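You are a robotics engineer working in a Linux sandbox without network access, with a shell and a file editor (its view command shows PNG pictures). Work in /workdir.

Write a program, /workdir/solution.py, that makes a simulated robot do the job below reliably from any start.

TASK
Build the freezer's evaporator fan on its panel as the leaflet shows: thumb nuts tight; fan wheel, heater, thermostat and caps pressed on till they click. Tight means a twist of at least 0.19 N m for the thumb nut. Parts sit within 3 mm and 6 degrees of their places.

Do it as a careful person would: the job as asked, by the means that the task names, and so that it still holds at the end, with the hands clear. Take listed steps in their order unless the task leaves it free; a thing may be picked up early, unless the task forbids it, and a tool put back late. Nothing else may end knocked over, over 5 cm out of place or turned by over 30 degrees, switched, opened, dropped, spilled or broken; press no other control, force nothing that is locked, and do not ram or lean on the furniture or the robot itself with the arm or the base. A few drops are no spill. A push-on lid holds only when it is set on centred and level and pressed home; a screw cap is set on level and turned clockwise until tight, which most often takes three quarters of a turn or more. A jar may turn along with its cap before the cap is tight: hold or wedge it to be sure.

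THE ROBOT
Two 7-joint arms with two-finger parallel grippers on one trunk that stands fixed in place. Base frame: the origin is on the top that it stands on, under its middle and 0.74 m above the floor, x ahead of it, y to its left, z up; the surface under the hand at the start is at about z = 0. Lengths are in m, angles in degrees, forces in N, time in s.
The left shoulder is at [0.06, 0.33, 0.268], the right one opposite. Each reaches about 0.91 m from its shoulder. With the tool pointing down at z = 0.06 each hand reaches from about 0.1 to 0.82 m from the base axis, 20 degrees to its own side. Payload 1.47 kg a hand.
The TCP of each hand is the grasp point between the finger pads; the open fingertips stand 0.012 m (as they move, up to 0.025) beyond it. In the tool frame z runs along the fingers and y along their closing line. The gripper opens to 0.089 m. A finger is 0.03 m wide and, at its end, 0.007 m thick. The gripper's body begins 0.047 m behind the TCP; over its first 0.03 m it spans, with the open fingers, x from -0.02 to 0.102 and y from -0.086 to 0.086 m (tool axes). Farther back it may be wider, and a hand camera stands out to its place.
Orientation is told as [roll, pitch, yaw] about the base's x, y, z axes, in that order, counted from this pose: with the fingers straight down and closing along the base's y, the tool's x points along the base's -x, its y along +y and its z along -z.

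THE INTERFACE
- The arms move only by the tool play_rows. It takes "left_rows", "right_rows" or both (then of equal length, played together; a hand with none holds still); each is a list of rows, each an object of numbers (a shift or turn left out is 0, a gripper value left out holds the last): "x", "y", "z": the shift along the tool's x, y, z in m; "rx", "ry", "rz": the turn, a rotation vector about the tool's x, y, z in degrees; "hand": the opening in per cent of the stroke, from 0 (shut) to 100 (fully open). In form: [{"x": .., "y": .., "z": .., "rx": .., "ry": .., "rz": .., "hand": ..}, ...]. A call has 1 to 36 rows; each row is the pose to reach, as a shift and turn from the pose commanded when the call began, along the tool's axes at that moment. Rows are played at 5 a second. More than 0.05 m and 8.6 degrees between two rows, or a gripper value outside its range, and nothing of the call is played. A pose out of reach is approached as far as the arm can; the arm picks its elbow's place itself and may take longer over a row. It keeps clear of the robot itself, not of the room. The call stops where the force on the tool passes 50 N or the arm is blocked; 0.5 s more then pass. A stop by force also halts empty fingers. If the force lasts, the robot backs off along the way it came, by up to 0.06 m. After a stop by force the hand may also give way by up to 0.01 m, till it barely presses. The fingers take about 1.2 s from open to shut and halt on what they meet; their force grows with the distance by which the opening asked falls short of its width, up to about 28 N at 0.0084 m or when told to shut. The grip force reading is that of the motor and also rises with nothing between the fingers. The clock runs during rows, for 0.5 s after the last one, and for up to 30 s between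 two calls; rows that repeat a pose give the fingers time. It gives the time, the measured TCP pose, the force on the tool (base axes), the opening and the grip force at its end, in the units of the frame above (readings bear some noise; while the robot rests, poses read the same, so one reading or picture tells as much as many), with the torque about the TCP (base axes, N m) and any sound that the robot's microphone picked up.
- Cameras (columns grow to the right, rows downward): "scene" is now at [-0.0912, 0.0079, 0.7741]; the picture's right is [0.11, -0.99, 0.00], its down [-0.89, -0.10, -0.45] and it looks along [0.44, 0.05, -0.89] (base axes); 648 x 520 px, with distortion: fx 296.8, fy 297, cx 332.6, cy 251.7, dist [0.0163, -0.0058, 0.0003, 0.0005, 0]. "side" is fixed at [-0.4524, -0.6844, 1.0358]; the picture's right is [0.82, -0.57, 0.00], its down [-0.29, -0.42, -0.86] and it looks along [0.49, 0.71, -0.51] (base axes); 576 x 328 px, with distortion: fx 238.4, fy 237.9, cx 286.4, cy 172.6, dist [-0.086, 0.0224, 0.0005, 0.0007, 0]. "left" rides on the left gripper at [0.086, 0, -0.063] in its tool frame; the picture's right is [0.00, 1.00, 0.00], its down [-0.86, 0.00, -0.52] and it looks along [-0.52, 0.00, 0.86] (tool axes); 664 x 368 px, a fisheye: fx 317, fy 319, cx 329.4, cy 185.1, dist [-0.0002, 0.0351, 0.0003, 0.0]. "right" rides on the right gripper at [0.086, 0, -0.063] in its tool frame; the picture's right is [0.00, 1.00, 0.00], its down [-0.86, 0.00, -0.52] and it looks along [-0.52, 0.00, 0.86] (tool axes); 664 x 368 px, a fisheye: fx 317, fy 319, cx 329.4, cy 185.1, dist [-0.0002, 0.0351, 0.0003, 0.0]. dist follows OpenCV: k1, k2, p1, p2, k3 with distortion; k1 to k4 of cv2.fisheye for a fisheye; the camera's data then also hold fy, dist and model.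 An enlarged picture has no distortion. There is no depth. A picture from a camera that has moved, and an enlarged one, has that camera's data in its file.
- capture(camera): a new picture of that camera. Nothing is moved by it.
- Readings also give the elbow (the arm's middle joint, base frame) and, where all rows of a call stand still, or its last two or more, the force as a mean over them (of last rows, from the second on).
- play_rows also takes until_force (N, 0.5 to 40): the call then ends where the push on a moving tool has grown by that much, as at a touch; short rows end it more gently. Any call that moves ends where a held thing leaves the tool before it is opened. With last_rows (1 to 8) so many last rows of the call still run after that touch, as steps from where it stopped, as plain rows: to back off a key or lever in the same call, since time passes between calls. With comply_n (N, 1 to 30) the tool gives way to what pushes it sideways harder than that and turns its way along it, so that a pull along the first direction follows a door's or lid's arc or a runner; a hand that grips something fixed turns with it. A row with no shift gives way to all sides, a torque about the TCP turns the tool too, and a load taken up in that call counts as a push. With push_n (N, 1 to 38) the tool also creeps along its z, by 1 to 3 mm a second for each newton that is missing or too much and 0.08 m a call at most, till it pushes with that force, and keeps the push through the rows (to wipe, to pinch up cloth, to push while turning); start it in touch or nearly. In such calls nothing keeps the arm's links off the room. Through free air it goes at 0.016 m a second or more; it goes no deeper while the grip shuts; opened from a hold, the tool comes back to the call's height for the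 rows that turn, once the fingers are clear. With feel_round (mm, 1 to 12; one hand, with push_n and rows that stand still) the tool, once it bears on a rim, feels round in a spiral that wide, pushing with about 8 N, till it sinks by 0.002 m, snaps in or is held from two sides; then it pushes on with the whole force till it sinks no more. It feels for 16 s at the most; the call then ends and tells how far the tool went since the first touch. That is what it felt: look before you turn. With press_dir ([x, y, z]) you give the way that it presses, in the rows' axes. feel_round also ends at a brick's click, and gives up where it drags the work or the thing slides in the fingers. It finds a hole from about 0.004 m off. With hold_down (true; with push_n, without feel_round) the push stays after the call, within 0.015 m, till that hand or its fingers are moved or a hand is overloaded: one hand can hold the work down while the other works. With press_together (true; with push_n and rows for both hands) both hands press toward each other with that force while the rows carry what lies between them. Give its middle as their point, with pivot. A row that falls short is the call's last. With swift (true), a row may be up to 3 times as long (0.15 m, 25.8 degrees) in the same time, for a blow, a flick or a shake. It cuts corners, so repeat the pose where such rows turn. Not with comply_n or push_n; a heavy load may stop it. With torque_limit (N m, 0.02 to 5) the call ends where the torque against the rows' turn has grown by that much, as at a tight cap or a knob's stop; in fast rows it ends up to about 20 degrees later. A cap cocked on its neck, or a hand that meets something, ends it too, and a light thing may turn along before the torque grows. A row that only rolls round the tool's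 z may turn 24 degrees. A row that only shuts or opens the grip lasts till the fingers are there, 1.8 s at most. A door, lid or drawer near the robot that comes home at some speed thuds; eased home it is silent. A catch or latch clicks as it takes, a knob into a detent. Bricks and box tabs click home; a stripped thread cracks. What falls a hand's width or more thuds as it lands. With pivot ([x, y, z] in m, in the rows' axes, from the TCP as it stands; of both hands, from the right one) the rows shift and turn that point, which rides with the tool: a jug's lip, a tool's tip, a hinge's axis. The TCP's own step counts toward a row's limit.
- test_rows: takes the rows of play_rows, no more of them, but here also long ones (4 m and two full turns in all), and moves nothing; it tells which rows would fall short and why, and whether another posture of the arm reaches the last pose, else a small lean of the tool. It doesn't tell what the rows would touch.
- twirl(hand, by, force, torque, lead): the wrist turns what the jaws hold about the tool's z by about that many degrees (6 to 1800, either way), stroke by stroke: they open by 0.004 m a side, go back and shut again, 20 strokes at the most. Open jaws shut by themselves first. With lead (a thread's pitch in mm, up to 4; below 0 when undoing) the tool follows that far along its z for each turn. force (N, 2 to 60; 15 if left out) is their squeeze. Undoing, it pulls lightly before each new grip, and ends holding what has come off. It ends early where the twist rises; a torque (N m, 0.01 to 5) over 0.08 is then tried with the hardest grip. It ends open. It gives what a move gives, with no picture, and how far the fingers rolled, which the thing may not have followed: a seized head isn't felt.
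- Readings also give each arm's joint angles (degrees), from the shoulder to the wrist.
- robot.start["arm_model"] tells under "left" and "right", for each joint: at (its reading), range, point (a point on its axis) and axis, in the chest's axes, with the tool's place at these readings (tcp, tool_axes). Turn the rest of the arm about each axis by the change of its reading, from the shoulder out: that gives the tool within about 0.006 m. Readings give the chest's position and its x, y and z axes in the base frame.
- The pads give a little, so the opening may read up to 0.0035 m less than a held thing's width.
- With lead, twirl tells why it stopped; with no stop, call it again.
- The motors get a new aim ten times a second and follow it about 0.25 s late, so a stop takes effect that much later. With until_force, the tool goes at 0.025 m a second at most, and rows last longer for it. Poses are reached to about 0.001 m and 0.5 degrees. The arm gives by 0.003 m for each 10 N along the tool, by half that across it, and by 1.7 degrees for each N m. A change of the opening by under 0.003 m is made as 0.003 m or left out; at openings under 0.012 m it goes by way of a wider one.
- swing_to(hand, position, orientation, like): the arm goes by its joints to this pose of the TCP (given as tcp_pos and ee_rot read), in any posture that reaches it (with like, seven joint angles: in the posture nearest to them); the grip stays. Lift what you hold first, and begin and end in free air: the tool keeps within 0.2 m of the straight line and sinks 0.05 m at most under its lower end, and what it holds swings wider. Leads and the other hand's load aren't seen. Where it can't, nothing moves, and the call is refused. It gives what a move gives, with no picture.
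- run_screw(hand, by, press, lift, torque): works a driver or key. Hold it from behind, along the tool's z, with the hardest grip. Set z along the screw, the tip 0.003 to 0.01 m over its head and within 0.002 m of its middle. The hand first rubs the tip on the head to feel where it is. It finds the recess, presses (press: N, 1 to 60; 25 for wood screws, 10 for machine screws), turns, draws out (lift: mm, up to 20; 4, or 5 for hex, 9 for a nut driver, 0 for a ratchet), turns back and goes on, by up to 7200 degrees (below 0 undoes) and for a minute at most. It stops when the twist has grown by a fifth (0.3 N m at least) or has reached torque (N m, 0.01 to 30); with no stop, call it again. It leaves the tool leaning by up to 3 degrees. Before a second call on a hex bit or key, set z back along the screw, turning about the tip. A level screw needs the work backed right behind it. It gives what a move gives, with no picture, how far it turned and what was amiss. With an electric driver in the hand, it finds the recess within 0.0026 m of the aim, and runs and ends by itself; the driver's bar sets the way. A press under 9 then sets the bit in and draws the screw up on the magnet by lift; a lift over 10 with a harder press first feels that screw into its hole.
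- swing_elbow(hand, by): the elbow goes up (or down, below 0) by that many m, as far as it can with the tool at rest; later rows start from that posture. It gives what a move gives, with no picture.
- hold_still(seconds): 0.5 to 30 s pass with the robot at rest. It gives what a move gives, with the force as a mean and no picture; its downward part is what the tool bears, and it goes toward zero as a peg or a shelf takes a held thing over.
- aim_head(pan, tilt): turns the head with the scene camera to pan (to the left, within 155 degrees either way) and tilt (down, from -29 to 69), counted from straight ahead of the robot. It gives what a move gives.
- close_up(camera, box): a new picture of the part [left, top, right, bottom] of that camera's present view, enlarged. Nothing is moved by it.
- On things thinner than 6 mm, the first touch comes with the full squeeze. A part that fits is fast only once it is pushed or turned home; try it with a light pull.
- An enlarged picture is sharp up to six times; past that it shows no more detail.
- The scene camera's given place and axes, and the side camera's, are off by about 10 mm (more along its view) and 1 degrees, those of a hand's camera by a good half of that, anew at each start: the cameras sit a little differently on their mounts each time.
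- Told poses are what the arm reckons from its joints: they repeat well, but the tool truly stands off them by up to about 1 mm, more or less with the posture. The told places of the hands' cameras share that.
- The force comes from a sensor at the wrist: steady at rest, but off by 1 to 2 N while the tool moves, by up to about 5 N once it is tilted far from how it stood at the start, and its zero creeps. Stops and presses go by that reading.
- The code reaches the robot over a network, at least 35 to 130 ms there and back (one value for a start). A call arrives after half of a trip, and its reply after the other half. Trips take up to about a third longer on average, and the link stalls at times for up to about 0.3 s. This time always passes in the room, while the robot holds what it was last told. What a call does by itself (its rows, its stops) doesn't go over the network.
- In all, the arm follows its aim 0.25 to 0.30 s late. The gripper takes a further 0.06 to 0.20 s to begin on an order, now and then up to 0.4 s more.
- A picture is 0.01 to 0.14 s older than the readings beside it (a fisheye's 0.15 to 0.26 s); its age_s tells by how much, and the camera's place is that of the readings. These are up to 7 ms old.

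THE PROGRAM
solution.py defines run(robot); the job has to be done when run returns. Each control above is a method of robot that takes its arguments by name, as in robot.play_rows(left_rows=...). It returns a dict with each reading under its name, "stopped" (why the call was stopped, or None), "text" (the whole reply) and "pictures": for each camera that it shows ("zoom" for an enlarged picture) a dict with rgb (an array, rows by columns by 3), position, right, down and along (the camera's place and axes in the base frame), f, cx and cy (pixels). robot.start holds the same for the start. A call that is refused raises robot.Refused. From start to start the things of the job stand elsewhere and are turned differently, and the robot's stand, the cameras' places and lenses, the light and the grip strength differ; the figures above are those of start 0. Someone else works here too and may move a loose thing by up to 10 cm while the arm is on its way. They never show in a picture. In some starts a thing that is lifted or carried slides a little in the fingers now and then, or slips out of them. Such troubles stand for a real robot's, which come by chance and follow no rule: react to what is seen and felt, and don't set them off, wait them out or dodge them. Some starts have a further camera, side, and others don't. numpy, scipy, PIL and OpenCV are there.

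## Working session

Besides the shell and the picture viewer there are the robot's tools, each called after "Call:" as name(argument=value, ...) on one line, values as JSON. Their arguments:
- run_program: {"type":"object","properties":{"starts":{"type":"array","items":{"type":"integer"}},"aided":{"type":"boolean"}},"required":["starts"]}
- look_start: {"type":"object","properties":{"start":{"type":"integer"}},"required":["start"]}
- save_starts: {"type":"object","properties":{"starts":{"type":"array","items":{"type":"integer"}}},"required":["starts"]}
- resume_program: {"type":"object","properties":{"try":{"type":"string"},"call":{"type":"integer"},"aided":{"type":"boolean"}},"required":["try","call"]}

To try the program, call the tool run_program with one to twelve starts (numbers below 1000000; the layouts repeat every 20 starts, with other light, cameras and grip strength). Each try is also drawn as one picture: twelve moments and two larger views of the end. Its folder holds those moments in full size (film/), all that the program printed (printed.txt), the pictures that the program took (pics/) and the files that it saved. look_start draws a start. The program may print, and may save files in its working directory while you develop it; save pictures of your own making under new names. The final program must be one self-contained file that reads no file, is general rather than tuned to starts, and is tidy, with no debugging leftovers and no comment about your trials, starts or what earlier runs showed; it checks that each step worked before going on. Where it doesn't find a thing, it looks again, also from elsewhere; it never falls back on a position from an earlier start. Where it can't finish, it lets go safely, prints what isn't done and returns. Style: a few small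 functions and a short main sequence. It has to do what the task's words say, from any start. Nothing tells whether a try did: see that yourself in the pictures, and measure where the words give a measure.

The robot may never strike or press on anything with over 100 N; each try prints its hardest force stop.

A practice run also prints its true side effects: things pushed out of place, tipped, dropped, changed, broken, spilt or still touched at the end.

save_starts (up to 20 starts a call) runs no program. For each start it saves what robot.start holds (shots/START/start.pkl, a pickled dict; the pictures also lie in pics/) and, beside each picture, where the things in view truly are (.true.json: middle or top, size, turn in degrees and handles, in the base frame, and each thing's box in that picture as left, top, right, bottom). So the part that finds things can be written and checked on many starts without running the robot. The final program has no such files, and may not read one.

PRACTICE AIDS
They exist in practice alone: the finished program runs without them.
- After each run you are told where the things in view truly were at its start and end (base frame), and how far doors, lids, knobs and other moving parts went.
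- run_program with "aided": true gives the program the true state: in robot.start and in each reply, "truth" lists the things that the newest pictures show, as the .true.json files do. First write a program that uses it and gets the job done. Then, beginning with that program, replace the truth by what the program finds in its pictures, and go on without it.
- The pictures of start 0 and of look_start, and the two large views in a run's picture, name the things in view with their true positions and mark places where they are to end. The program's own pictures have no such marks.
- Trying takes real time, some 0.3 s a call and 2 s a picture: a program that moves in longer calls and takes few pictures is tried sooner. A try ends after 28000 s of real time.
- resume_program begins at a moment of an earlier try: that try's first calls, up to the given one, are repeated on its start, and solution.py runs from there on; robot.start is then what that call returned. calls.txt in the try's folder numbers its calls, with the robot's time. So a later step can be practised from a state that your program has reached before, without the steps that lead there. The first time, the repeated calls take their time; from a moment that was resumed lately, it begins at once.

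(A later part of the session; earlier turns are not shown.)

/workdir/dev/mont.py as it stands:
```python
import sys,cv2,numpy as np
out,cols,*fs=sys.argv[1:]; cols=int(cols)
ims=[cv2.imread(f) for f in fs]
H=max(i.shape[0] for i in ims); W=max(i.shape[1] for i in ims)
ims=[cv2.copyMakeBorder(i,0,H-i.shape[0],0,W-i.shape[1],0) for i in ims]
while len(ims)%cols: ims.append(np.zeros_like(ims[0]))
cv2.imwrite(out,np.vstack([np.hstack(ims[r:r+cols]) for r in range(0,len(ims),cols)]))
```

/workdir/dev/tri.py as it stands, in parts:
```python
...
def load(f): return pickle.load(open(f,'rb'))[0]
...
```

```bash
cd /workdir; cat dev/lib.py dev/h0.py dev/kin.py dev/fitpanel.py dev/mk.sh; cat runs/007_start1/printed.txt | head -80
```

```text
import glob,pickle,os
for _f in sorted(glob.glob('/workdir/src/[a-z]_*.py')): exec(compile(open(_f).read(),_f,'exec'))
np.set_printoptions(precision=2,suppress=True,linewidth=200)
def told(p):
    T=np.eye(4); T[:3,:3]=Rotation.from_matrix(np.c_[p['right'],p['down'],p['along']]).as_matrix(); T[:3,3]=np.array(p['position'])*1000; return T
def toolpose(st,h):
    T=np.eye(4); T[:3,:3]=Rotation.from_euler('xyz',st[h+'_ee_rot'],degrees=True).as_matrix()@np.diag([-1.,1,-1]); T[:3,3]=np.array(st[h+'_tcp_pos'])*1000; return T
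def draw(view,items,up=2,step=1.5,img=None):
    im=cv2.resize(view.rgb[...,::-1].astype(np.uint8),None,fx=up,fy=up,interpolation=cv2.INTER_CUBIC) if img is None else img
    for k,(s,T) in enumerate(items):
        P,px,n=view.edges(s,T,step,[it for j,it in enumerate(items) if j!=k])
        if not len(P): continue
        off,st=view.nearest_edges(px,n,2.5)
        for p,o,t in zip(px,off,st):
            cv2.circle(im,tuple(np.round(((p+.5)*up-.5)*16).astype(int)),12,(0,255,0) if t>0 and abs(o)<1.3 else (0,0,255),-1,cv2.LINE_AA,4)
    return im
def mont(out,ims,cols):
    ims=list(ims)
    while len(ims)%cols: ims.append(np.zeros_like(ims[0]))
    cv2.imwrite(out,np.vstack([np.hstack(ims[r:r+cols]) for r in range(0,len(ims),cols)]))
def refine(model,th,free,V,Ts,slack,reaches=(3,2,1.5,1,.7,.5,.4,.4),others=lambda i:(),shared=False,stepmm=1.5,thprior=3.):
    """joint fit of model numbers and poses"""
    th=dict(th); Ts=[T.copy() for T in Ts]; T0=[T.copy() for T in Ts]; nf=len(free); nv=1 if shared else len(V)
    for reach in reaches:
        H=np.zeros((nf+6*nv,)*2); g=np.zeros(nf+6*nv); S=model(th); Sd=[model({**th,k:th[k]+1e-4}) for k in free]; hits=[]
        for i,(v,T) in enumerate(zip(V,Ts)):
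            eye=moved(inverse(T),v.camera[:3,3]); P,Dn=S.edges(eye,stepmm)
            ok=~S.hides(P,eye,-.2); ok[ok]=v.shows(moved(T,P[ok]),others(i))
            X=moved(T,P[ok]); px,dep=v.project(X); al=unit(v.project(X+.1*Dn[ok]@T[:3,:3].T)[0]-px); n=np.c_[-al[:,1],al[:,0]]
            span=max(2.5,reach*v.lens[0,0]/np.median(dep)); off,st=v.nearest_edges(px,n,span)
            pull=np.array([((v.project(X+.01*a)[0]-px)*n).sum(1)/.01 for a in np.eye(3)]).T
            J=np.zeros((len(X),nf+6*nv)); o=nf+(0 if shared else 6*i)
            J[:,o:o+6]=np.c_[pull,np.radians(np.cross(X-T[:3,3],pull))]
            for k,s in enumerate(Sd):
                P2=s.edges(eye,stepmm)[0]
                if len(P2)==len(P): J[:,k]=(((P2-P)[ok]@T[:3,:3].T)*pull).sum(1)/1e-4
            w=np.minimum(st/8,1)/(1+(off/(.35*span))**2)/(.6*span)**2
            H+=J.T@(J*w[:,None]); g+=J.T@(w*off); hits.append(((st>0)&(abs(off)<1.3)).mean())
        H[:nf,:nf]+=np.eye(nf)/thprior**2
        for i in range(nv):
            o=nf+6*i; pr=np.diag(1/np.square(np.array(slack,float))); H[o:o+6,o:o+6]+=pr
            g[o:o+6]-=pr@np.r_[Ts[i][:3,3]-T0[i][:3,3],as_vector(Ts[i]@inverse(T0[i]))[3:]]
        d=np.linalg.solve(H,g)
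        for k,key in enumerate(free): th[key]+=d[k]
        for i in range(len(V)):
            o=nf+(0 if shared else 6*i); F=pose(Ts[i][:3,3]); Ts[i]=F@pose(d[o:o+3],d[o+3:o+6])@inverse(F)@Ts[i]
    sd=np.sqrt(np.diag(np.linalg.inv(H)))
    print(', '.join(f'{k}={th[k]:.2f}({s:.2f})' for k,s in zip(free,sd))); print('hits',np.round(hits,2))
    return th,Ts
import time, pickle
FLIP = np.diag([-1.0, 1, -1, 1])
MOUNT = np.array([[0, -0.8562, -0.5166, 86], [1, 0, 0, 0], [0, -0.5166, 0.8562, -64], [0, 0, 0, 1]])
def down(x, y, z, yaw, pitch=0): return upright(x, y, z, yaw) @ pose(turn=(0, pitch, 0)) @ FLIP
class H:
    def __init__(s, robot, name, shared):
        s.r, s.n, s.sh = robot, name, shared; s.aim = s.pose
    @property
    def st(s): return s.sh['last']
    @property
    def pose(s):
        T = np.eye(4); T[:3, :3] = rpy(s.st[s.n+'_ee_rot']); T[:3, 3] = np.array(s.st[s.n+'_tcp_pos'])*1000; return T
    def swing(s, T, phi=0, quiet=False):
        c = [q for _, q in ik(s.n, T[:3, 3]/1000, T[:3, :3], [np.radians(phi)])]; c.sort(key=lambda q: abs(q[2]))
        if not c: print('no ik', T[:3,3], phi); return False
        e = Rotation.from_matrix((T @ FLIP)[:3, :3]).as_euler('xyz', degrees=True)
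        try: s.sh['last'] = s.r.swing_to(hand=s.n, position=(T[:3, 3]/1000).tolist(), orientation=e.tolist(), like=c[0].tolist())
        except s.r.Refused as ex: print('refused', T[:3, 3], e, phi, str(ex)[:150]); return False
        s.aim = T
        if not quiet or s.st['stopped']: print('swing', T[:3, 3], e.round(), c[0].round(), s.st[s.n+'_joint angles'], s.st['stopped'])
        return True
    def rows(s, T, gap=None, step=40, hold=1):
        v = as_vector(inverse(s.aim) @ T); n = int(max(np.linalg.norm(v[:3])/step, np.linalg.norm(v[3:])/8))+1
        rows = [dict(zip(('x', 'y', 'z', 'rx', 'ry', 'rz'), (v*[.001, .001, .001, 1, 1, 1]*min(k, n)/n).tolist())) for k in range(1, n+1+hold)]
        if gap is not None:
            for r in rows: r['hand'] = min(100, gap/0.889)
        return rows
    def move(s, T, gap=None, step=40, hold=1, **kw):
        s.sh['last'] = s.r.play_rows(**{s.n+'_rows': s.rows(T, gap, step, hold)}, **kw); s.aim = T
        if s.st['stopped']: print('stopped', s.st['stopped']); s.aim = s.pose
    def look(s, tag, target, size):
        time.sleep(0.3)
        p = moved(inverse(s.pose @ MOUNT), target); r = np.hypot(*p[:2]); th = np.arctan2(r, p[2])
        c = np.array([329.4, 185.1]) + 318*th*p[:2]/max(r, 1e-6); h = np.clip(318*size/2/np.linalg.norm(p), 40, 184)
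        c = np.clip(c, h, np.array([664, 368])-h)
        pic = s.r.close_up(camera=s.n, box=[int(v) for v in np.r_[c-h, c+h]])['pictures']['zoom']
        cv2.imwrite(f'{tag}.png', pic['rgb'][..., ::-1])
        pickle.dump((pic, {**{k: v for k, v in s.st.items() if k != 'pictures'}, 'aim': s.aim}), open(f'{tag}.pkl', 'wb'))
    def view(s, tag, target, dist, yaw, pitch, size):
        T = down(0, 0, 0, yaw, pitch); T[:3, 3] = np.array(target) - moved(T @ MOUNT, (0, 0, dist))
        if s.swing(T, quiet=True): s.look(tag, np.array(target), size)
def hands(robot):
    sh = {'last': robot.start}; return H(robot, 'left', sh), H(robot, 'right', sh)
import numpy as np
from scipy.spatial.transform import Rotation as Rot
R0 = np.diag([-1.0, 1.0, -1.0])
def rpy(r): return Rot.from_euler('xyz', r, degrees=True).as_matrix() @ R0
PTS = np.array([[0,0,0],[0,0,0],[0,0,.293],[.0525,0,.293],[-.0249,0,.6355],[-.0249,0,.6355],[-.1009,0,.7325],[-.1009,0,.8823]])
LO = np.array([-175,-116,-175,-3,-175,-95,-175.]); HI = np.array([175,118,175,181,175,178,175.])
SH = {'left': np.array([.06,.33,.268]), 'right': np.array([.06,-.33,.268])}
SG = {'left': np.array([-1,1,-1,1,-1,1,-1.]), 'right': np.ones(7)}
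def rz(a): c,s=np.cos(a),np.sin(a); return np.array([[c,-s,0],[s,c,0],[0,0,1]])
def ry(a): c,s=np.cos(a),np.sin(a); return np.array([[c,0,s],[0,1,0],[-s,0,c]])
def fk(h,q):
    q=np.radians(np.array(q)*SG[h]); R=np.eye(3); p=SH[h].copy(); P=[p]; Rs=[]
    for j in range(7):
        R=R@(rz(q[j]) if j%2==0 else ry(q[j])); p=p+R@(PTS[j+1]-PTS[j]); P.append(p); Rs.append(R)
    return np.array(P), R@np.diag([-1.,-1,1]), Rs
def ik(h,p,R,phis):
    a=R[:,2]; out=[]
    rad=p-SH[h]; rad[2]=0; e1=rad-a*(rad@a); e1/=np.linalg.norm(e1); e2=np.cross(e1,a)
    L1,L2=np.hypot(.0525,.293),np.hypot(.0774,.3425); o1,o2=np.arctan2(.0525,.293),np.arctan2(.0774,.3425)
    for phi in phis:
        u=np.cos(phi)*e1+np.sin(phi)*e2; W=p-.2468*a-.076*u-SH[h]; d=np.linalg.norm(W); w=W/d
        c=(d*d-L1*L1-L2*L2)/(2*L1*L2)
        if abs(c)>=1: continue
        q4=np.arccos(c)+o1+o2
        v=ry(-q4)@np.array([.0525,0,.293])+np.array([-.0774,0,.3425])
        m=np.hypot(w@a,w@u)
        if abs(v[2]/d)>=m: continue
        for s in (1,-1):
            t=np.arctan2(w@u,w@a)+s*np.arccos(v[2]/d/m); f=np.cos(t)*a+np.sin(t)*u
            n=(W-v[2]*f)/v[0]; R4=np.c_[n,np.cross(f,n),f]; R3=R4@ry(-q4)
            R6=np.c_[-u,np.cross(a,-u),a]; M=R4.T@R6
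            q5=np.arctan2(-M[0,1],M[1,1]); q6=np.arctan2(-M[2,0],M[2,2])
            M=R6.T@R@np.diag([-1.,-1,1]); q7=np.arctan2(M[1,0],M[0,0])
            for s2 in (1,-1):
                q2=s2*np.arccos(np.clip(R3[2,2],-1,1)); q1=np.arctan2(s2*R3[1,2],s2*R3[0,2]); q3=np.arctan2(s2*R3[2,1],-s2*R3[2,0])
                q=np.degrees([q1,q2,q3,q4,q5,q6,q7])*SG[h]
                if np.all(q>LO) and np.all(q<HI): out.append((np.degrees(phi),q))
    return out
if __name__=='__main__':
    np.set_printoptions(precision=3,suppress=True,linewidth=200)
    P,R,_=fk('left',[79.7,-47.6,-47.3,131.4,-33.4,86.0,-134.0]); print(P,R)
    for phi,q in ik('left',P[-1],R,np.radians(np.arange(-180,180,15))): print(phi.round(),q.round(),fk('left',q)[0][-1])
    for t in ([.184,-.296,.03],[.184,-.296,.2],[.22,-.214,.03]):
        print(t)
        for phi,q in ik('right',np.array(t),rpy([0,0,180]),np.radians(np.arange(-180,180,15))): print(phi.round(),q.round(),fk('right',q)[0][3])
exec(open('/workdir/dev/lib.py').read())
from scipy.optimize import least_squares
th=dict(L=144.3,L0=144.3,W=94.3,H=10,cx=-55,px=64,pr=7.4,pr1=6,psh=116,pin=3,pin1=142,tipr=1.7,tip=145,sx=46,sr=3,s1=86.5,s2=88,sr2=1.85,ri=12.7,ro=15.5,rz=15,
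 kx=116.4,ky=30,ki=10.3,ko=14.5,kz=19,rx=25.2,ry0=30,ry1=46,rz1=24.3,hx=71.7,hw=7,hy0=76,hy1=79,hz=27.7,H2=9.9,cw=10.5,cy0=60,cy1=69,cz=17,gx=30.5,gy0=31,gy1=45,gz=38,ct=30)
def model(t):
    g=type('g',(),t); pil=[(g.cx+a*g.px,b*g.px) for a in(-1,1) for b in(-1,1)]; st=[(g.cx+a*g.sx,0) for a in(-1,1)]
    lines=[]
    for a in(-1,1):
        x=g.cx+a*g.gx; lines+=[((x,g.gy0,g.H),(x,g.gy0,g.gz)),((x,g.gy1,g.H),(x,g.gy1,g.gz)),((x,g.gy0,g.gz),(x,g.gy1,g.gz)),((x,g.gy0,g.H),(x,g.gy1,g.H))]
        for b in(-1,1):
            x=g.hx+a*g.cw; y0,y1=b*g.cy0,b*g.cy1; lines+=[((x,y0,g.cz),(x,y0,g.ct)),((x,y1,g.cz),(x,y1,g.ct)),((x,y0,g.ct),(x,y1,g.ct))]
    return Shape(cylinders=[(*p,g.pr,g.H,g.psh,g.pr1) for p in pil]+[(*p,g.pin,g.psh,g.pin1) for p in pil]+[(*p,g.sr,g.H,g.s1) for p in st]+[(g.cx,0,g.ro,g.H,g.rz),(g.kx,g.ky,g.ko,g.H,g.kz)],
      boxes=[(-g.L0,g.L,-g.W,g.W,0,g.H2),(g.cx-g.rx,g.cx+g.rx,g.ry0,g.ry1,g.H,g.rz1),(g.hx-g.hw,g.hx+g.hw,g.hy0,g.hy1,g.H,g.hz),(g.hx-g.hw,g.hx+g.hw,-g.hy1,-g.hy0,g.H,g.hz),
       (g.hx-g.cw,g.hx+g.cw,g.cy0,g.cy1,g.H,g.cz),(g.hx-g.cw,g.hx+g.cw,-g.cy1,-g.cy0,g.H,g.cz)],lines=lines,
      circles=[(g.cx,0,g.ri,g.rz),(g.kx,g.ky,g.ki,g.kz)]+[(*p,g.tipr,g.tip) for p in pil]+[(*p,g.sr2,g.s2) for p in st],
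      bulk=[(g.cx+25.5,g.cx+30.5,31,45,10,33),(g.cx-30.5,g.cx-25.5,31,45,10,33)])
def fing(s,h):
    g=s[h+'_finger_gap']*500; return [(Shape(bulk=[(-17,17,g-1,g+10,-60,27 if g<30 else 14),(-17,17,-g-10,1-g,-60,27 if g<30 else 14),(-17,17,g,g+30,-60,-5),(-17,17,-g-30,-g,-60,-5)]),toolpose(s,h))]
def calib(tolds,Ts):
    def res(v):
        X=pose(v[:3],v[3:6]); P=upright(v[6],v[7],0,v[8])
        return np.concatenate([as_vector(inverse(P@pose((-30,0,60)))@C@X@inverse(C)@T@pose((-30,0,60)))/[.4,.4,.4,.1,.1,.1] for C,T in zip(tolds,Ts)])
    r=least_squares(res,np.r_[np.zeros(6),Ts[0][:2,3],yaw_of(Ts[0])],loss='soft_l1'); print('X',r.x); print(res(r.x).reshape(-1,6)*[.4,.4,.4,.1,.1,.1]); return pose(r.x[:3],r.x[3:6]),upright(*r.x[6:8],0,r.x[8])
if __name__=='__main__':
    files=[f'runs/005_start3/c{i}.pkl' for i in range(11)]+[f'runs/004_start3/{n}.pkl' for n in 'p0_z0 p1_z0 p2_z0 p3_z0'.split()]
    D=[pickle.load(open(f,'rb')) for f in files]
    _,Ts=pickle.load(open('dev/th.pkl','rb')); Ts=Ts[:12]+[Ts[14]]+Ts[17:]
    X,P=calib([told(p) for p,s in D],Ts)
    files+=[f'runs/006_start3/{n}.pkl' for n in 'clip1 clip2 clip3 clipb0 clipb1 clipb2 ring0 ring1 ring2 ring3 m0'.split()]
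    D=[pickle.load(open(f,'rb')) for f in files]
    V=[View(p,told(p)@X,fing(s,'right')) for p,s in D]
    free=[k for k in th if k not in('cx','px','tip','H2')]
    th,Ts=refine(model,th,free,V,[P]*len(V),[.7,.7,.7,.1,.1,.1],reaches=(2,2,1.5,1.5,1,1,.7,.5,.4,.3,.3),stepmm=1)
    X,P=calib([told(p) for p,s in D[:15]],[told(p)@inverse(v.camera)@T for (p,s),v,T in zip(D[:15],V,Ts)])
    pickle.dump((th,X,P),open('dev/th2.pkl','wb'))
    mont('viz/a.png',[draw(V[i],[(model(th),Ts[i])],1,step=.7) for i in (15,17,18,22,23,25)],3)
    for k in range(11):
        p,s=pickle.load(open(f'runs/006_start3/m{k}.pkl','rb')); v=View(p,told(p)@X,fing(s,'right'))
        f=fit([v],model(th),P,[2,2,2,.3,.3,.3],1.5); tip=moved(inverse(s['aim']@np.array([[0, -0.8562, -0.5166, 86], [1, 0, 0, 0], [0, -0.5166, 0.8562, -64], [0, 0, 0, 1]])),s['aim'][:3,3])
        true=P@inverse(f.pose)@told(p)
        print(k,'vision-aim',moved(true,tip)-s['aim'][:3,3],'cam-aim',moved(told(p),tip)-s['aim'][:3,3],'tcp-aim',toolpose(s,'right')[:3,3]-s['aim'][:3,3],as_vector(inverse(P)@f.pose)[3:],round(f.share,2))
cat src/a_geometry.py dev/kin_.py dev/h0.py $1 > solution.py
swing [ 300. -330.  260.] [  0.   0. 180.] [ -0. -49.  -0. 151.  -0.  78.   0.] [-0.2, -49.2, 0.2, 150.7, 0.0, 78.4, 0.0] None
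refused [ 185. -330.  130.] [  0.   0. 180.] -165 it found no way there; nothing moved
right -165 140 [  38.  -32.  -24.  161.  163.  -50. -152.] 0:ok | 45:ok | 90:row2 robot's body 0.093 0.0 | -45:ok | -90:row2 robot's body 0.093 0.0
right -165 165 [  44.  -27.  -32.  157.  162.  -48. -153.] 0:ok | 45:ok | 90:ok | -45:ok | -90:ok
right -165 200 [  37.  -17.  -30.  150.  168.  -46. -164.] 0:ok | 45:ok | 90:ok | -45:ok | -90:row1 he shoulder) 0.001 4.0
refused [ 185. -330.  130.] [  0.   0. 180.] -150 it found no way there; nothing moved
right -150 140 [  44.  -34.  -28.  162.  160.  -51. -148.] 0:ok | 45:ok | 90:row2 robot's body 0.093 0.0 | -45:ok | -90:row2 robot's body 0.093 0.0
right -150 165 [  48.  -28.  -34.  157.  159.  -49. -149.] 0:ok | 45:ok | 90:ok | -45:ok | -90:ok
right -150 200 [  60.  -24.  -47.  151.  157.  -49. -149.] 0:ok | 45:ok | 90:ok | -45:ok | -90:row1 he shoulder) 0.001 4.0
refused [ 185. -330.  130.] [  0.   0. 180.] -130 it found no way there; nothing moved
right -130 140 [  63.  -43.  -39.  164.  149.  -56. -129.] 0:ok | 45:ok | 90:row2 robot's body 0.093 0.0 | -45:ok | -90:row2 robot's body 0.093 0.0
right -130 165 [  69.  -39.  -46.  159.  146.  -56. -129.] 0:ok | 45:ok | 90:ok | -45:ok | -90:ok
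right -130 200 [  78.  -37.  -57.  153.  143.  -56. -129.] 0:ok | 45:ok | 90:ok | -45:ok | -90:row1 he shoulder) 0.001 4.0
refused [ 290. -330.  250.] [  0.   0. 180.] 130 it found no way there; nothing moved
refused [ 185. -330.  130.] [  0.   0. 180.] 130 it found no way there; nothing moved
refused [ 200. -330.  130.] [  0.   0. 180.] 130 it found no way there; nothing moved
refused [ 225. -330.  130.] [  0.   0. 180.] 130 it found no way there; nothing moved
right 130 200 [ -78.  -37.   56.  153. -143.  -55.  129.] 0:ok | 45:ok | 90:row1 he shoulder) 0.001 4.0 | -45:ok | -90:ok
refused [ 185. -330.  130.] [  0.   0. 180.] 150 it found no way there; nothing moved
refused [ 200. -330.  130.] [  0.   0. 180.] 150 it found no way there; nothing moved
right 150 165 [ -49.  -29.   35.  157. -159.  -49.  148.] 0:ok | 45:row1 robot's body 0.0 15.0 | 90:row1 robot's body 0.0 57.0 | -45:ok | -90:ok
right 150 200 [ -60.  -24.   47.  151. -157.  -48.  148.] 0:ok | 45:ok | 90:row1 he shoulder) 0.001 4.0 | -45:ok | -90:ok
refused [ 185. -330.  130.] [  0.   0. 180.] 165 it found no way there; nothing moved
refused [ 200. -330.  130.] [  0.   0. 180.] 165 it found no way there; nothing moved
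right 165 165 [ -40.  -26.   28.  156. -164.  -48.  155.] 0:ok | 45:row1 robot's body 0.0 13.0 | 90:row1 robot's body 0.0 57.0 | -45:ok | -90:ok
right 165 200 [ -37.  -17.   30.  150. -168.  -46.  163.] 0:ok | 45:ok | 90:row1 he shoulder) 0.001 4.0 | -45:ok | -90:ok
swing [ 300. -330.  260.] [  0.   0. 180.] [ -0. -49.  -0. 151.  -0.  78.   0.] [0.1, -49.2, -0.2, 150.7, -0.1, 78.4, 0.1] None
swing [300. 330. 260.] [  0.   0. 180.] [  0. -49.   0. 151.   0.  78.  -0.] [-0.1, -49.1, 0.0, 150.7, 0.0, 78.5, 0.2] None
refused [185. 330. 130.] [  0.   0. 180.] -165 it found no way there; nothing moved
refused [200. 330. 130.] [  0.   0. 180.] -165 it found no way there; nothing moved
left -165 165 [ -38.  -26.   28.  156. -164.  -48.  156.] 0:ok | 45:ok | 90:ok | -45:row1 robot's body 0.0 13.0 | -90:row1 robot's body 0.0 57.0
left -165 200 [ -37.  -17.   30.  150. -168.  -46.  163.] 0:ok | 45:ok | 90:ok | -45:ok | -90:row1 he shoulder) 0.001 4.0
refused [185. 330. 130.] [  0.   0. 180.] -150 it found no way there; nothing moved
refused [200. 330. 130.] [  0.   0. 180.] -150 it found no way there; nothing moved
left -150 165 [ -49.  -29.   35.  157. -159.  -49.  148.] 0:ok | 45:ok | 90:ok | -45:row1 robot's body 0.0 15.0 | -90:row1 robot's body 0.0 57.0
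left -150 200 [ -60.  -24.   47.  151. -157.  -49.  149.] 0:ok | 45:ok | 90:ok | -45:ok | -90:row1 he shoulder) 0.001 4.0
refused [185. 330. 130.] [  0.   0. 180.] -130 it found no way there; nothing moved
refused [200. 330. 130.] [  0.   0. 180.] -130 it found no way there; nothing moved
refused [225. 330. 130.] [  0.   0. 180.] -130 it found no way there; nothing moved
left -130 200 [ -78.  -37.   57.  153. -143.  -56.  129.] 0:ok | 45:ok | 90:ok | -45:ok | -90:row1 he shoulder) 0.001 4.0
refused [290. 330. 250.] [  0.   0. 180.] 130 it found no way there; nothing moved
refused [185. 330. 130.] [  0.   0. 180.] 130 it found no way there; nothing moved
left 130 140 [  63.  -43.  -39.  163.  149.  -57. -129.] 0:ok | 45:ok | 90:row2 robot's body 0.093 0.0 | -45:ok | -90:row2 robot's body 0.093 0.0
left 130 165 [  69.  -39.  -46.  159.  146.  -56. -129.] 0:ok | 45:ok | 90:ok | -45:ok | -90:ok
left 130 200 [  78.  -37.  -57.  153.  143.  -56. -129.] 0:ok | 45:ok | 90:row1 he shoulder) 0.001 4.0 | -45:ok | -90:ok
refused [185. 330. 130.] [  0.   0. 180.] 150 it found no way there; nothing moved
left 150 140 [  44.  -34.  -28.  162.  160.  -51. -147.] 0:ok | 45:ok | 90:row2 robot's body 0.093 0.0 | -45:ok | -90:row2 robot's body 0.093 0.0
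left 150 165 [  48.  -28.  -34.  157.  159.  -49. -148.] 0:ok | 45:ok | 90:ok | -45:ok | -90:ok
left 150 200 [  60.  -24.  -47.  151.  157.  -49. -149.] 0:ok | 45:ok | 90:row1 he shoulder) 0.001 4.0 | -45:ok | -90:ok
refused [185. 330. 130.] [  0.   0. 180.] 165 it found no way there; nothing moved
left 165 140 [  38.  -32.  -25.  161.  163.  -50. -152.] 0:ok | 45:ok | 90:row2 robot's body 0.093 0.0 | -45:ok | -90:row2 robot's body 0.093 0.0
left 165 165 [  44.  -27.  -32.  157.  162.  -49. -152.] 0:ok | 45:ok | 90:ok | -45:ok | -90:ok
left 165 200 [  37.  -17.  -31.  149.  168.  -46. -164.] 0:ok | 45:ok | 90:row1 he shoulder) 0.001 4.0 | -45:ok | -90:ok
swing [300. 330. 260.] [  0.   0. 180.] [  0. -49.   0. 151.   0.  78.  -0.] [-0.1, -49.0, -0.1, 150.6, 0.0, 78.5, -0.1] None
every row is in reach
```

View /workdir/start0/pics/000_scene.png

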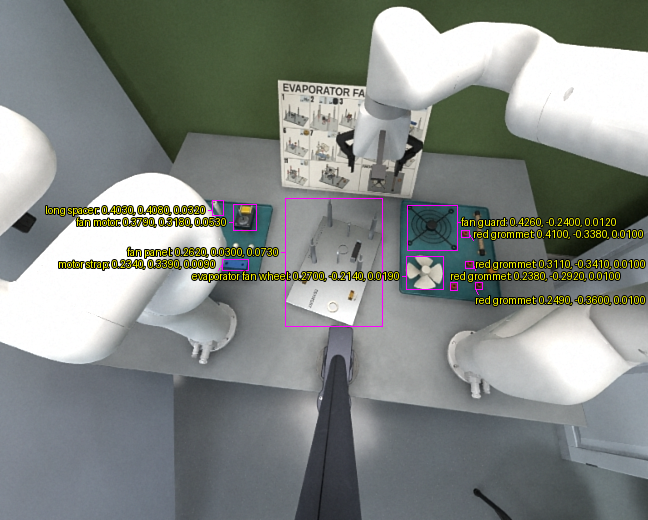

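```bash
cd /workdir; ls runs/006_start3 runs/004_start3 viz; cat dev/e1.py | head -60; python3 - <<'E'
import json,glob
t=json.load(open(glob.glob('shots/3/pics/*scene*.true.json')[0])) if glob.glob('shots/3/pics/*scene*.true.json') else None
print(json.dumps(t)[:3000])
E
ls shots/3 shots/3/*
```

```text
runs/004_start3:
calls.txt
film
film.png
l0.pkl
l0.png
l0_z0.pkl
l0_z0.png
l1.pkl
l1.png
l1_z0.pkl
l1_z0.png
l2.pkl
l2.png
l2_z0.pkl
l2_z0.png
p0.pkl
p0.png
p0_z0.pkl
p0_z0.png
p0_z1.pkl
p0_z1.png
p0_z2.pkl
p0_z2.png
p1.pkl
p1.png
p1_z0.pkl
p1_z0.png
p1_z1.pkl
p1_z1.png
p1_z2.pkl
p1_z2.png
p2.pkl
p2.png
p2_z0.pkl
p2_z0.png
p3.pkl
p3.png
p3_z0.pkl
p3_z0.png
p4.pkl
p4.png
p4_z0.pkl
p4_z0.png
pics
printed.txt
r0.pkl
r0.png
r0_z0.pkl
r0_z0.png
r1.pkl
r1.png
r1_z0.pkl
r1_z0.png
r2.pkl
r2.png
r2_z0.pkl
r2_z0.png
solution.py

runs/006_start3:
bush0.pkl
bush0.png
bush1.pkl
bush1.png
bush2.pkl
bush2.png
bush3.pkl
bush3.png
bush4.pkl
bush4.png
calls.txt
clip0.pkl
clip0.png
clip1.pkl
clip1.png
clip2.pkl
clip2.png
clip3.pkl
clip3.png
clipb0.pkl
clipb0.png
clipb1.pkl
clipb1.png
clipb2.pkl
clipb2.png
clipb3.pkl
clipb3.png
film
film.png
grom0.pkl
grom0.png
grom1.pkl
grom1.png
grom2.pkl
grom2.png
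guard0.pkl
guard0.png
guard1.pkl
guard1.png
guard2.pkl
guard2.png
heat0.pkl
heat0.png
heat1.pkl
heat1.png
heat2.pkl
heat2.png
m0.pkl
m0.png
m1.pkl
m1.png
m10.pkl
m10.png
m2.pkl
m2.png
m3.pkl
m3.png
m4.pkl
m4.png
m5.pkl
m5.png
m6.pkl
m6.png
m7.pkl
m7.png
m8.pkl
m8.png
m9.pkl
m9.png
motor0.pkl
motor0.png
motor1.pkl
motor1.png
motor2.pkl
motor2.png
motor3.pkl
motor3.png
motor4.pkl
motor4.png
nut0.pkl
nut0.png
nut1.pkl
nut1.png
nut2.pkl
nut2.png
nut3.pkl
nut3.png
nut4.pkl
nut4.png
pics
printed.txt
ring0.pkl
ring0.png
ring1.pkl
ring1.png
ring2.pkl
ring2.png
ring3.pkl
ring3.png
solution.py
spacer0.pkl
spacer0.png
spacer1.pkl
spacer1.png
spacer2.pkl
spacer2.png
spacer3.pkl
spacer3.png
spacer4.pkl
spacer4.png
strap0.pkl
strap0.png
strap1.pkl
strap1.png
strap2.pkl
strap2.png
strap3.pkl
strap3.png
strap4.pkl
strap4.png
therm0.pkl
therm0.png
therm1.pkl
therm1.png
therm2.pkl
therm2.png
wheel0.pkl
wheel0.png
wheel1.pkl
wheel1.png
wheel2.pkl
wheel2.png

viz:
a.png
b.png
leaf0.png
leaf1.png
m0.png
m1.png
def run(robot):
    np.set_printoptions(precision=2, suppress=True, linewidth=200)
    L, R = hands(robot); P = upright(294, 31, 0, -86.5)
    L.swing(down(330, 360, 300, 180))
    c = moved(P, (-55, 0, 60))
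    T = down(*moved(P, (-55, 0, 200)), -90); R.swing(T); R.look('m0', c, 220)
    for k, (d, step) in enumerate((((0, 0, 0), 40), ((0.5, 0, 0), 40), ((1.5, 0, 0), 40), ((1.5, -1, 0), 40), ((0, 0, -20), 10), ((0, 0, 30), 40), ((0, 0, -20), 40), ((0, 0, -20), 40), ((20, 20, 0), 40), ((0, 0, 0), 5))):
        R.move(pose(d) @ T, step=step); R.look(f'm{k+1}', c, 220); print(d, as_vector(R.pose @ inverse(R.aim))[3:], R.pose[:3, 3]-R.aim[:3, 3], R.st['right_contact_force'])
    R.move(down(*T[:3, 3], -90), gap=0)
    for k, (yaw, pitch) in enumerate(((-86.5, -25), (-176.5, -25), (93.5, 0), (3.5, 0))):
        R.move(raised(R.aim, 260-R.aim[2, 3]))
        R.view(f'clip{k}', moved(P, (72, -65, 20)), 290, yaw, pitch, 60); R.look(f'clipb{k}', moved(P, (72, 65, 20)), 60)
        R.look(f'ring{k}', moved(P, (-55, 20, 20)), 100)
    R.move(raised(R.aim, 260-R.aim[2, 3]), gap=89)
    for k, (yaw, pitch, dist) in enumerate(((180, 0, 230), (-90, -20, 250), (90, 10, 230))):
        for n, t, s in (('guard', (376, -240, 10), 200), ('heat', (365, -375, 10), 180)):
            R.view(f'{n}{k}', t, dist, yaw, pitch, s)
            if n == 'heat': R.look(f'therm{k}', (335, -342, 10), 60); R.look(f'grom{k}', (251, -379, 10), 60)
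            else: R.look(f'wheel{k}', (220, -214, 20), 120)
    for k, (yaw, pitch, dist) in enumerate(((180, 0, 260), (-90, -25, 260), (90, -25, 260), (20, 15, 260), (180, -30, 260))):
        L.view(f'motor{k}', (367, 298, 45), dist, yaw, pitch, 130)
        L.look(f'spacer{k}', (379, 390, 30), 90); L.look(f'bush{k}', (296, 358, 10), 100); L.look(f'strap{k}', (221, 301, 10), 140); L.look(f'nut{k}', (255, 422, 10), 60)
{"time_s": 0.0, "things": [{"name": "fan panel", "centre": [0.294, 0.031, 0.073], "size": [0.29, 0.19, 0.145], "yaw": -87.0, "tilt": 0, "foot_top_z": [0.0, 0.145], "box": [282, 224, 377, 296]}, {"name": "motor bush", "centre": [0.312, 0.434, 0.011], "size": [0.024, 0.024, 0.014], "yaw": -81.0, "tilt": 0, "foot_top_z": [0.004, 0.018], "box": [201, 254, 211, 263]}, {"name": "motor bush", "centre": [0.321, 0.377, 0.011], "size": [0.024, 0.024, 0.014], "yaw": -81.0, "tilt": 0, "foot_top_z": [0.004, 0.018], "box": [219, 253, 228, 261]}, {"name": "fan motor", "centre": [0.367, 0.298, 0.053], "size": [0.048, 0.072, 0.091], "yaw": -81.0, "tilt": 0, "foot_top_z": [0.007, 0.098], "box": [240, 229, 256, 253]}, {"name": "long spacer", "centre": [0.371, 0.445, 0.032], "size": [0.014, 0.014, 0.056], "yaw": -81.0, "tilt": 0, "foot_top_z": [0.004, 0.06], "box": [198, 233, 210, 246]}, {"name": "long spacer", "centre": [0.379, 0.39, 0.032], "size": [0.014, 0.014, 0.056], "yaw": -81.0, "tilt": 0, "foot_top_z": [0.004, 0.06], "box": [215, 232, 226, 244]}, {"name": "motor strap", "centre": [0.221, 0.301, 0.009], "size": [0.116, 0.024, 0.009], "yaw": -81.0, "tilt": 0, "foot_top_z": [0.004, 0.013], "box": [222, 279, 261, 292]}, {"name": "fan guard", "centre": [0.376, -0.24, 0.012], "size": [0.144, 0.144, 0.016], "yaw": -90.0, "tilt": 0, "foot_top_z": [0.004, 0.02], "box": [386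, 225, 435, 263]}, {"name": "red grommet", "centre": [0.251, -0.379, 0.01], "size": [0.016, 0.016, 0.012], "yaw": -62.0, "tilt": 0, "foot_top_z": [0.004, 0.016], "box": [457, 275, 464, 281]}, {"name": "red grommet", "centre": [0.238, -0.332, 0.01], "size": [0.016, 0.016, 0.012], "yaw": -115.0, "tilt": 0, "foot_top_z": [0.004, 0.016], "box": [442, 278, 449, 285]}, {"name": "red grommet", "centre": [0.221, -0.298, 0.01], "size": [0.016, 0.016, 0.012], "yaw": -90.0, "tilt": 0, "foot_top_z": [0.004, 0.016], "box": [432, 284, 439, 290]}, {"name": "red grommet", "centre": [0.184, -0.296, 0.01], "size": [0.016, 0.016, 0.012], "yaw": 157.0, "tilt": 0, "foot_top_z": [0.004, 0.016], "box": [434, 296, 441, 302]}, {"name": "thumb nut", "centre": [0.255, 0.422, 0.011], "size": [0.026, 0.026, 0.014], "yaw": -81.0, "tilt": 0, "foot_top_z": [0.004, 0.018], "box": [200, 270, 210, 279]}, {"name": "thumb nut", "centre": [0.2, 0.414, 0.011], "size": [0.026, 0.026, 0.014], "yaw": -81.0, "tilt": 0, "foot_top_z": [0.004, 0.018], "box": [198, 287, 208, 296]}, {"name": "evaporator fan wheel", "centre": [0.22, -0.214, 0.019], "size": [0.1, 0.1, 0.03], "yaw": -90.0, "tilt": 0, "foot_top_z": [0.004, 0.034], "box": [391, 272, 425, 302]}, {"name": "push cap", "centre": [0.271, 0.339, 0.014], "size": [0.015, 0.015, 0.019], "yaw": -81.0, "tilt": 0, "foot_top_z": [0.004, 0.023], "box": [229, 267, 236, 273]}]}
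shots/3/start.pkl

shots/3:
pics
start.pkl

shots/3/pics:
000_left.json
000_left.png
000_left.true.json
000_right.json
000_right.png
000_right.true.json
000_scene.json
000_scene.png
000_scene.true.json
000_side.json
000_side.png
000_side.true.json
```

```bash
cd /workdir/runs/006_start3; python3 ../../dev/mont.py ../../viz/a.png 3 motor0.png motor1.png motor2.png motor3.png motor4.png spacer1.png; python3 ../../dev/mont.py ../../viz/b.png 3 guard0.png guard1.png wheel0.png wheel1.png heat0.png heat1.png; python3 -c "
import cv2
for n in ['leaf0','leaf1']: print(cv2.imread('/workdir/viz/'+n+'.png').shape)"
```

```text
(1328, 1992, 3)
(1328, 1992, 3)
```

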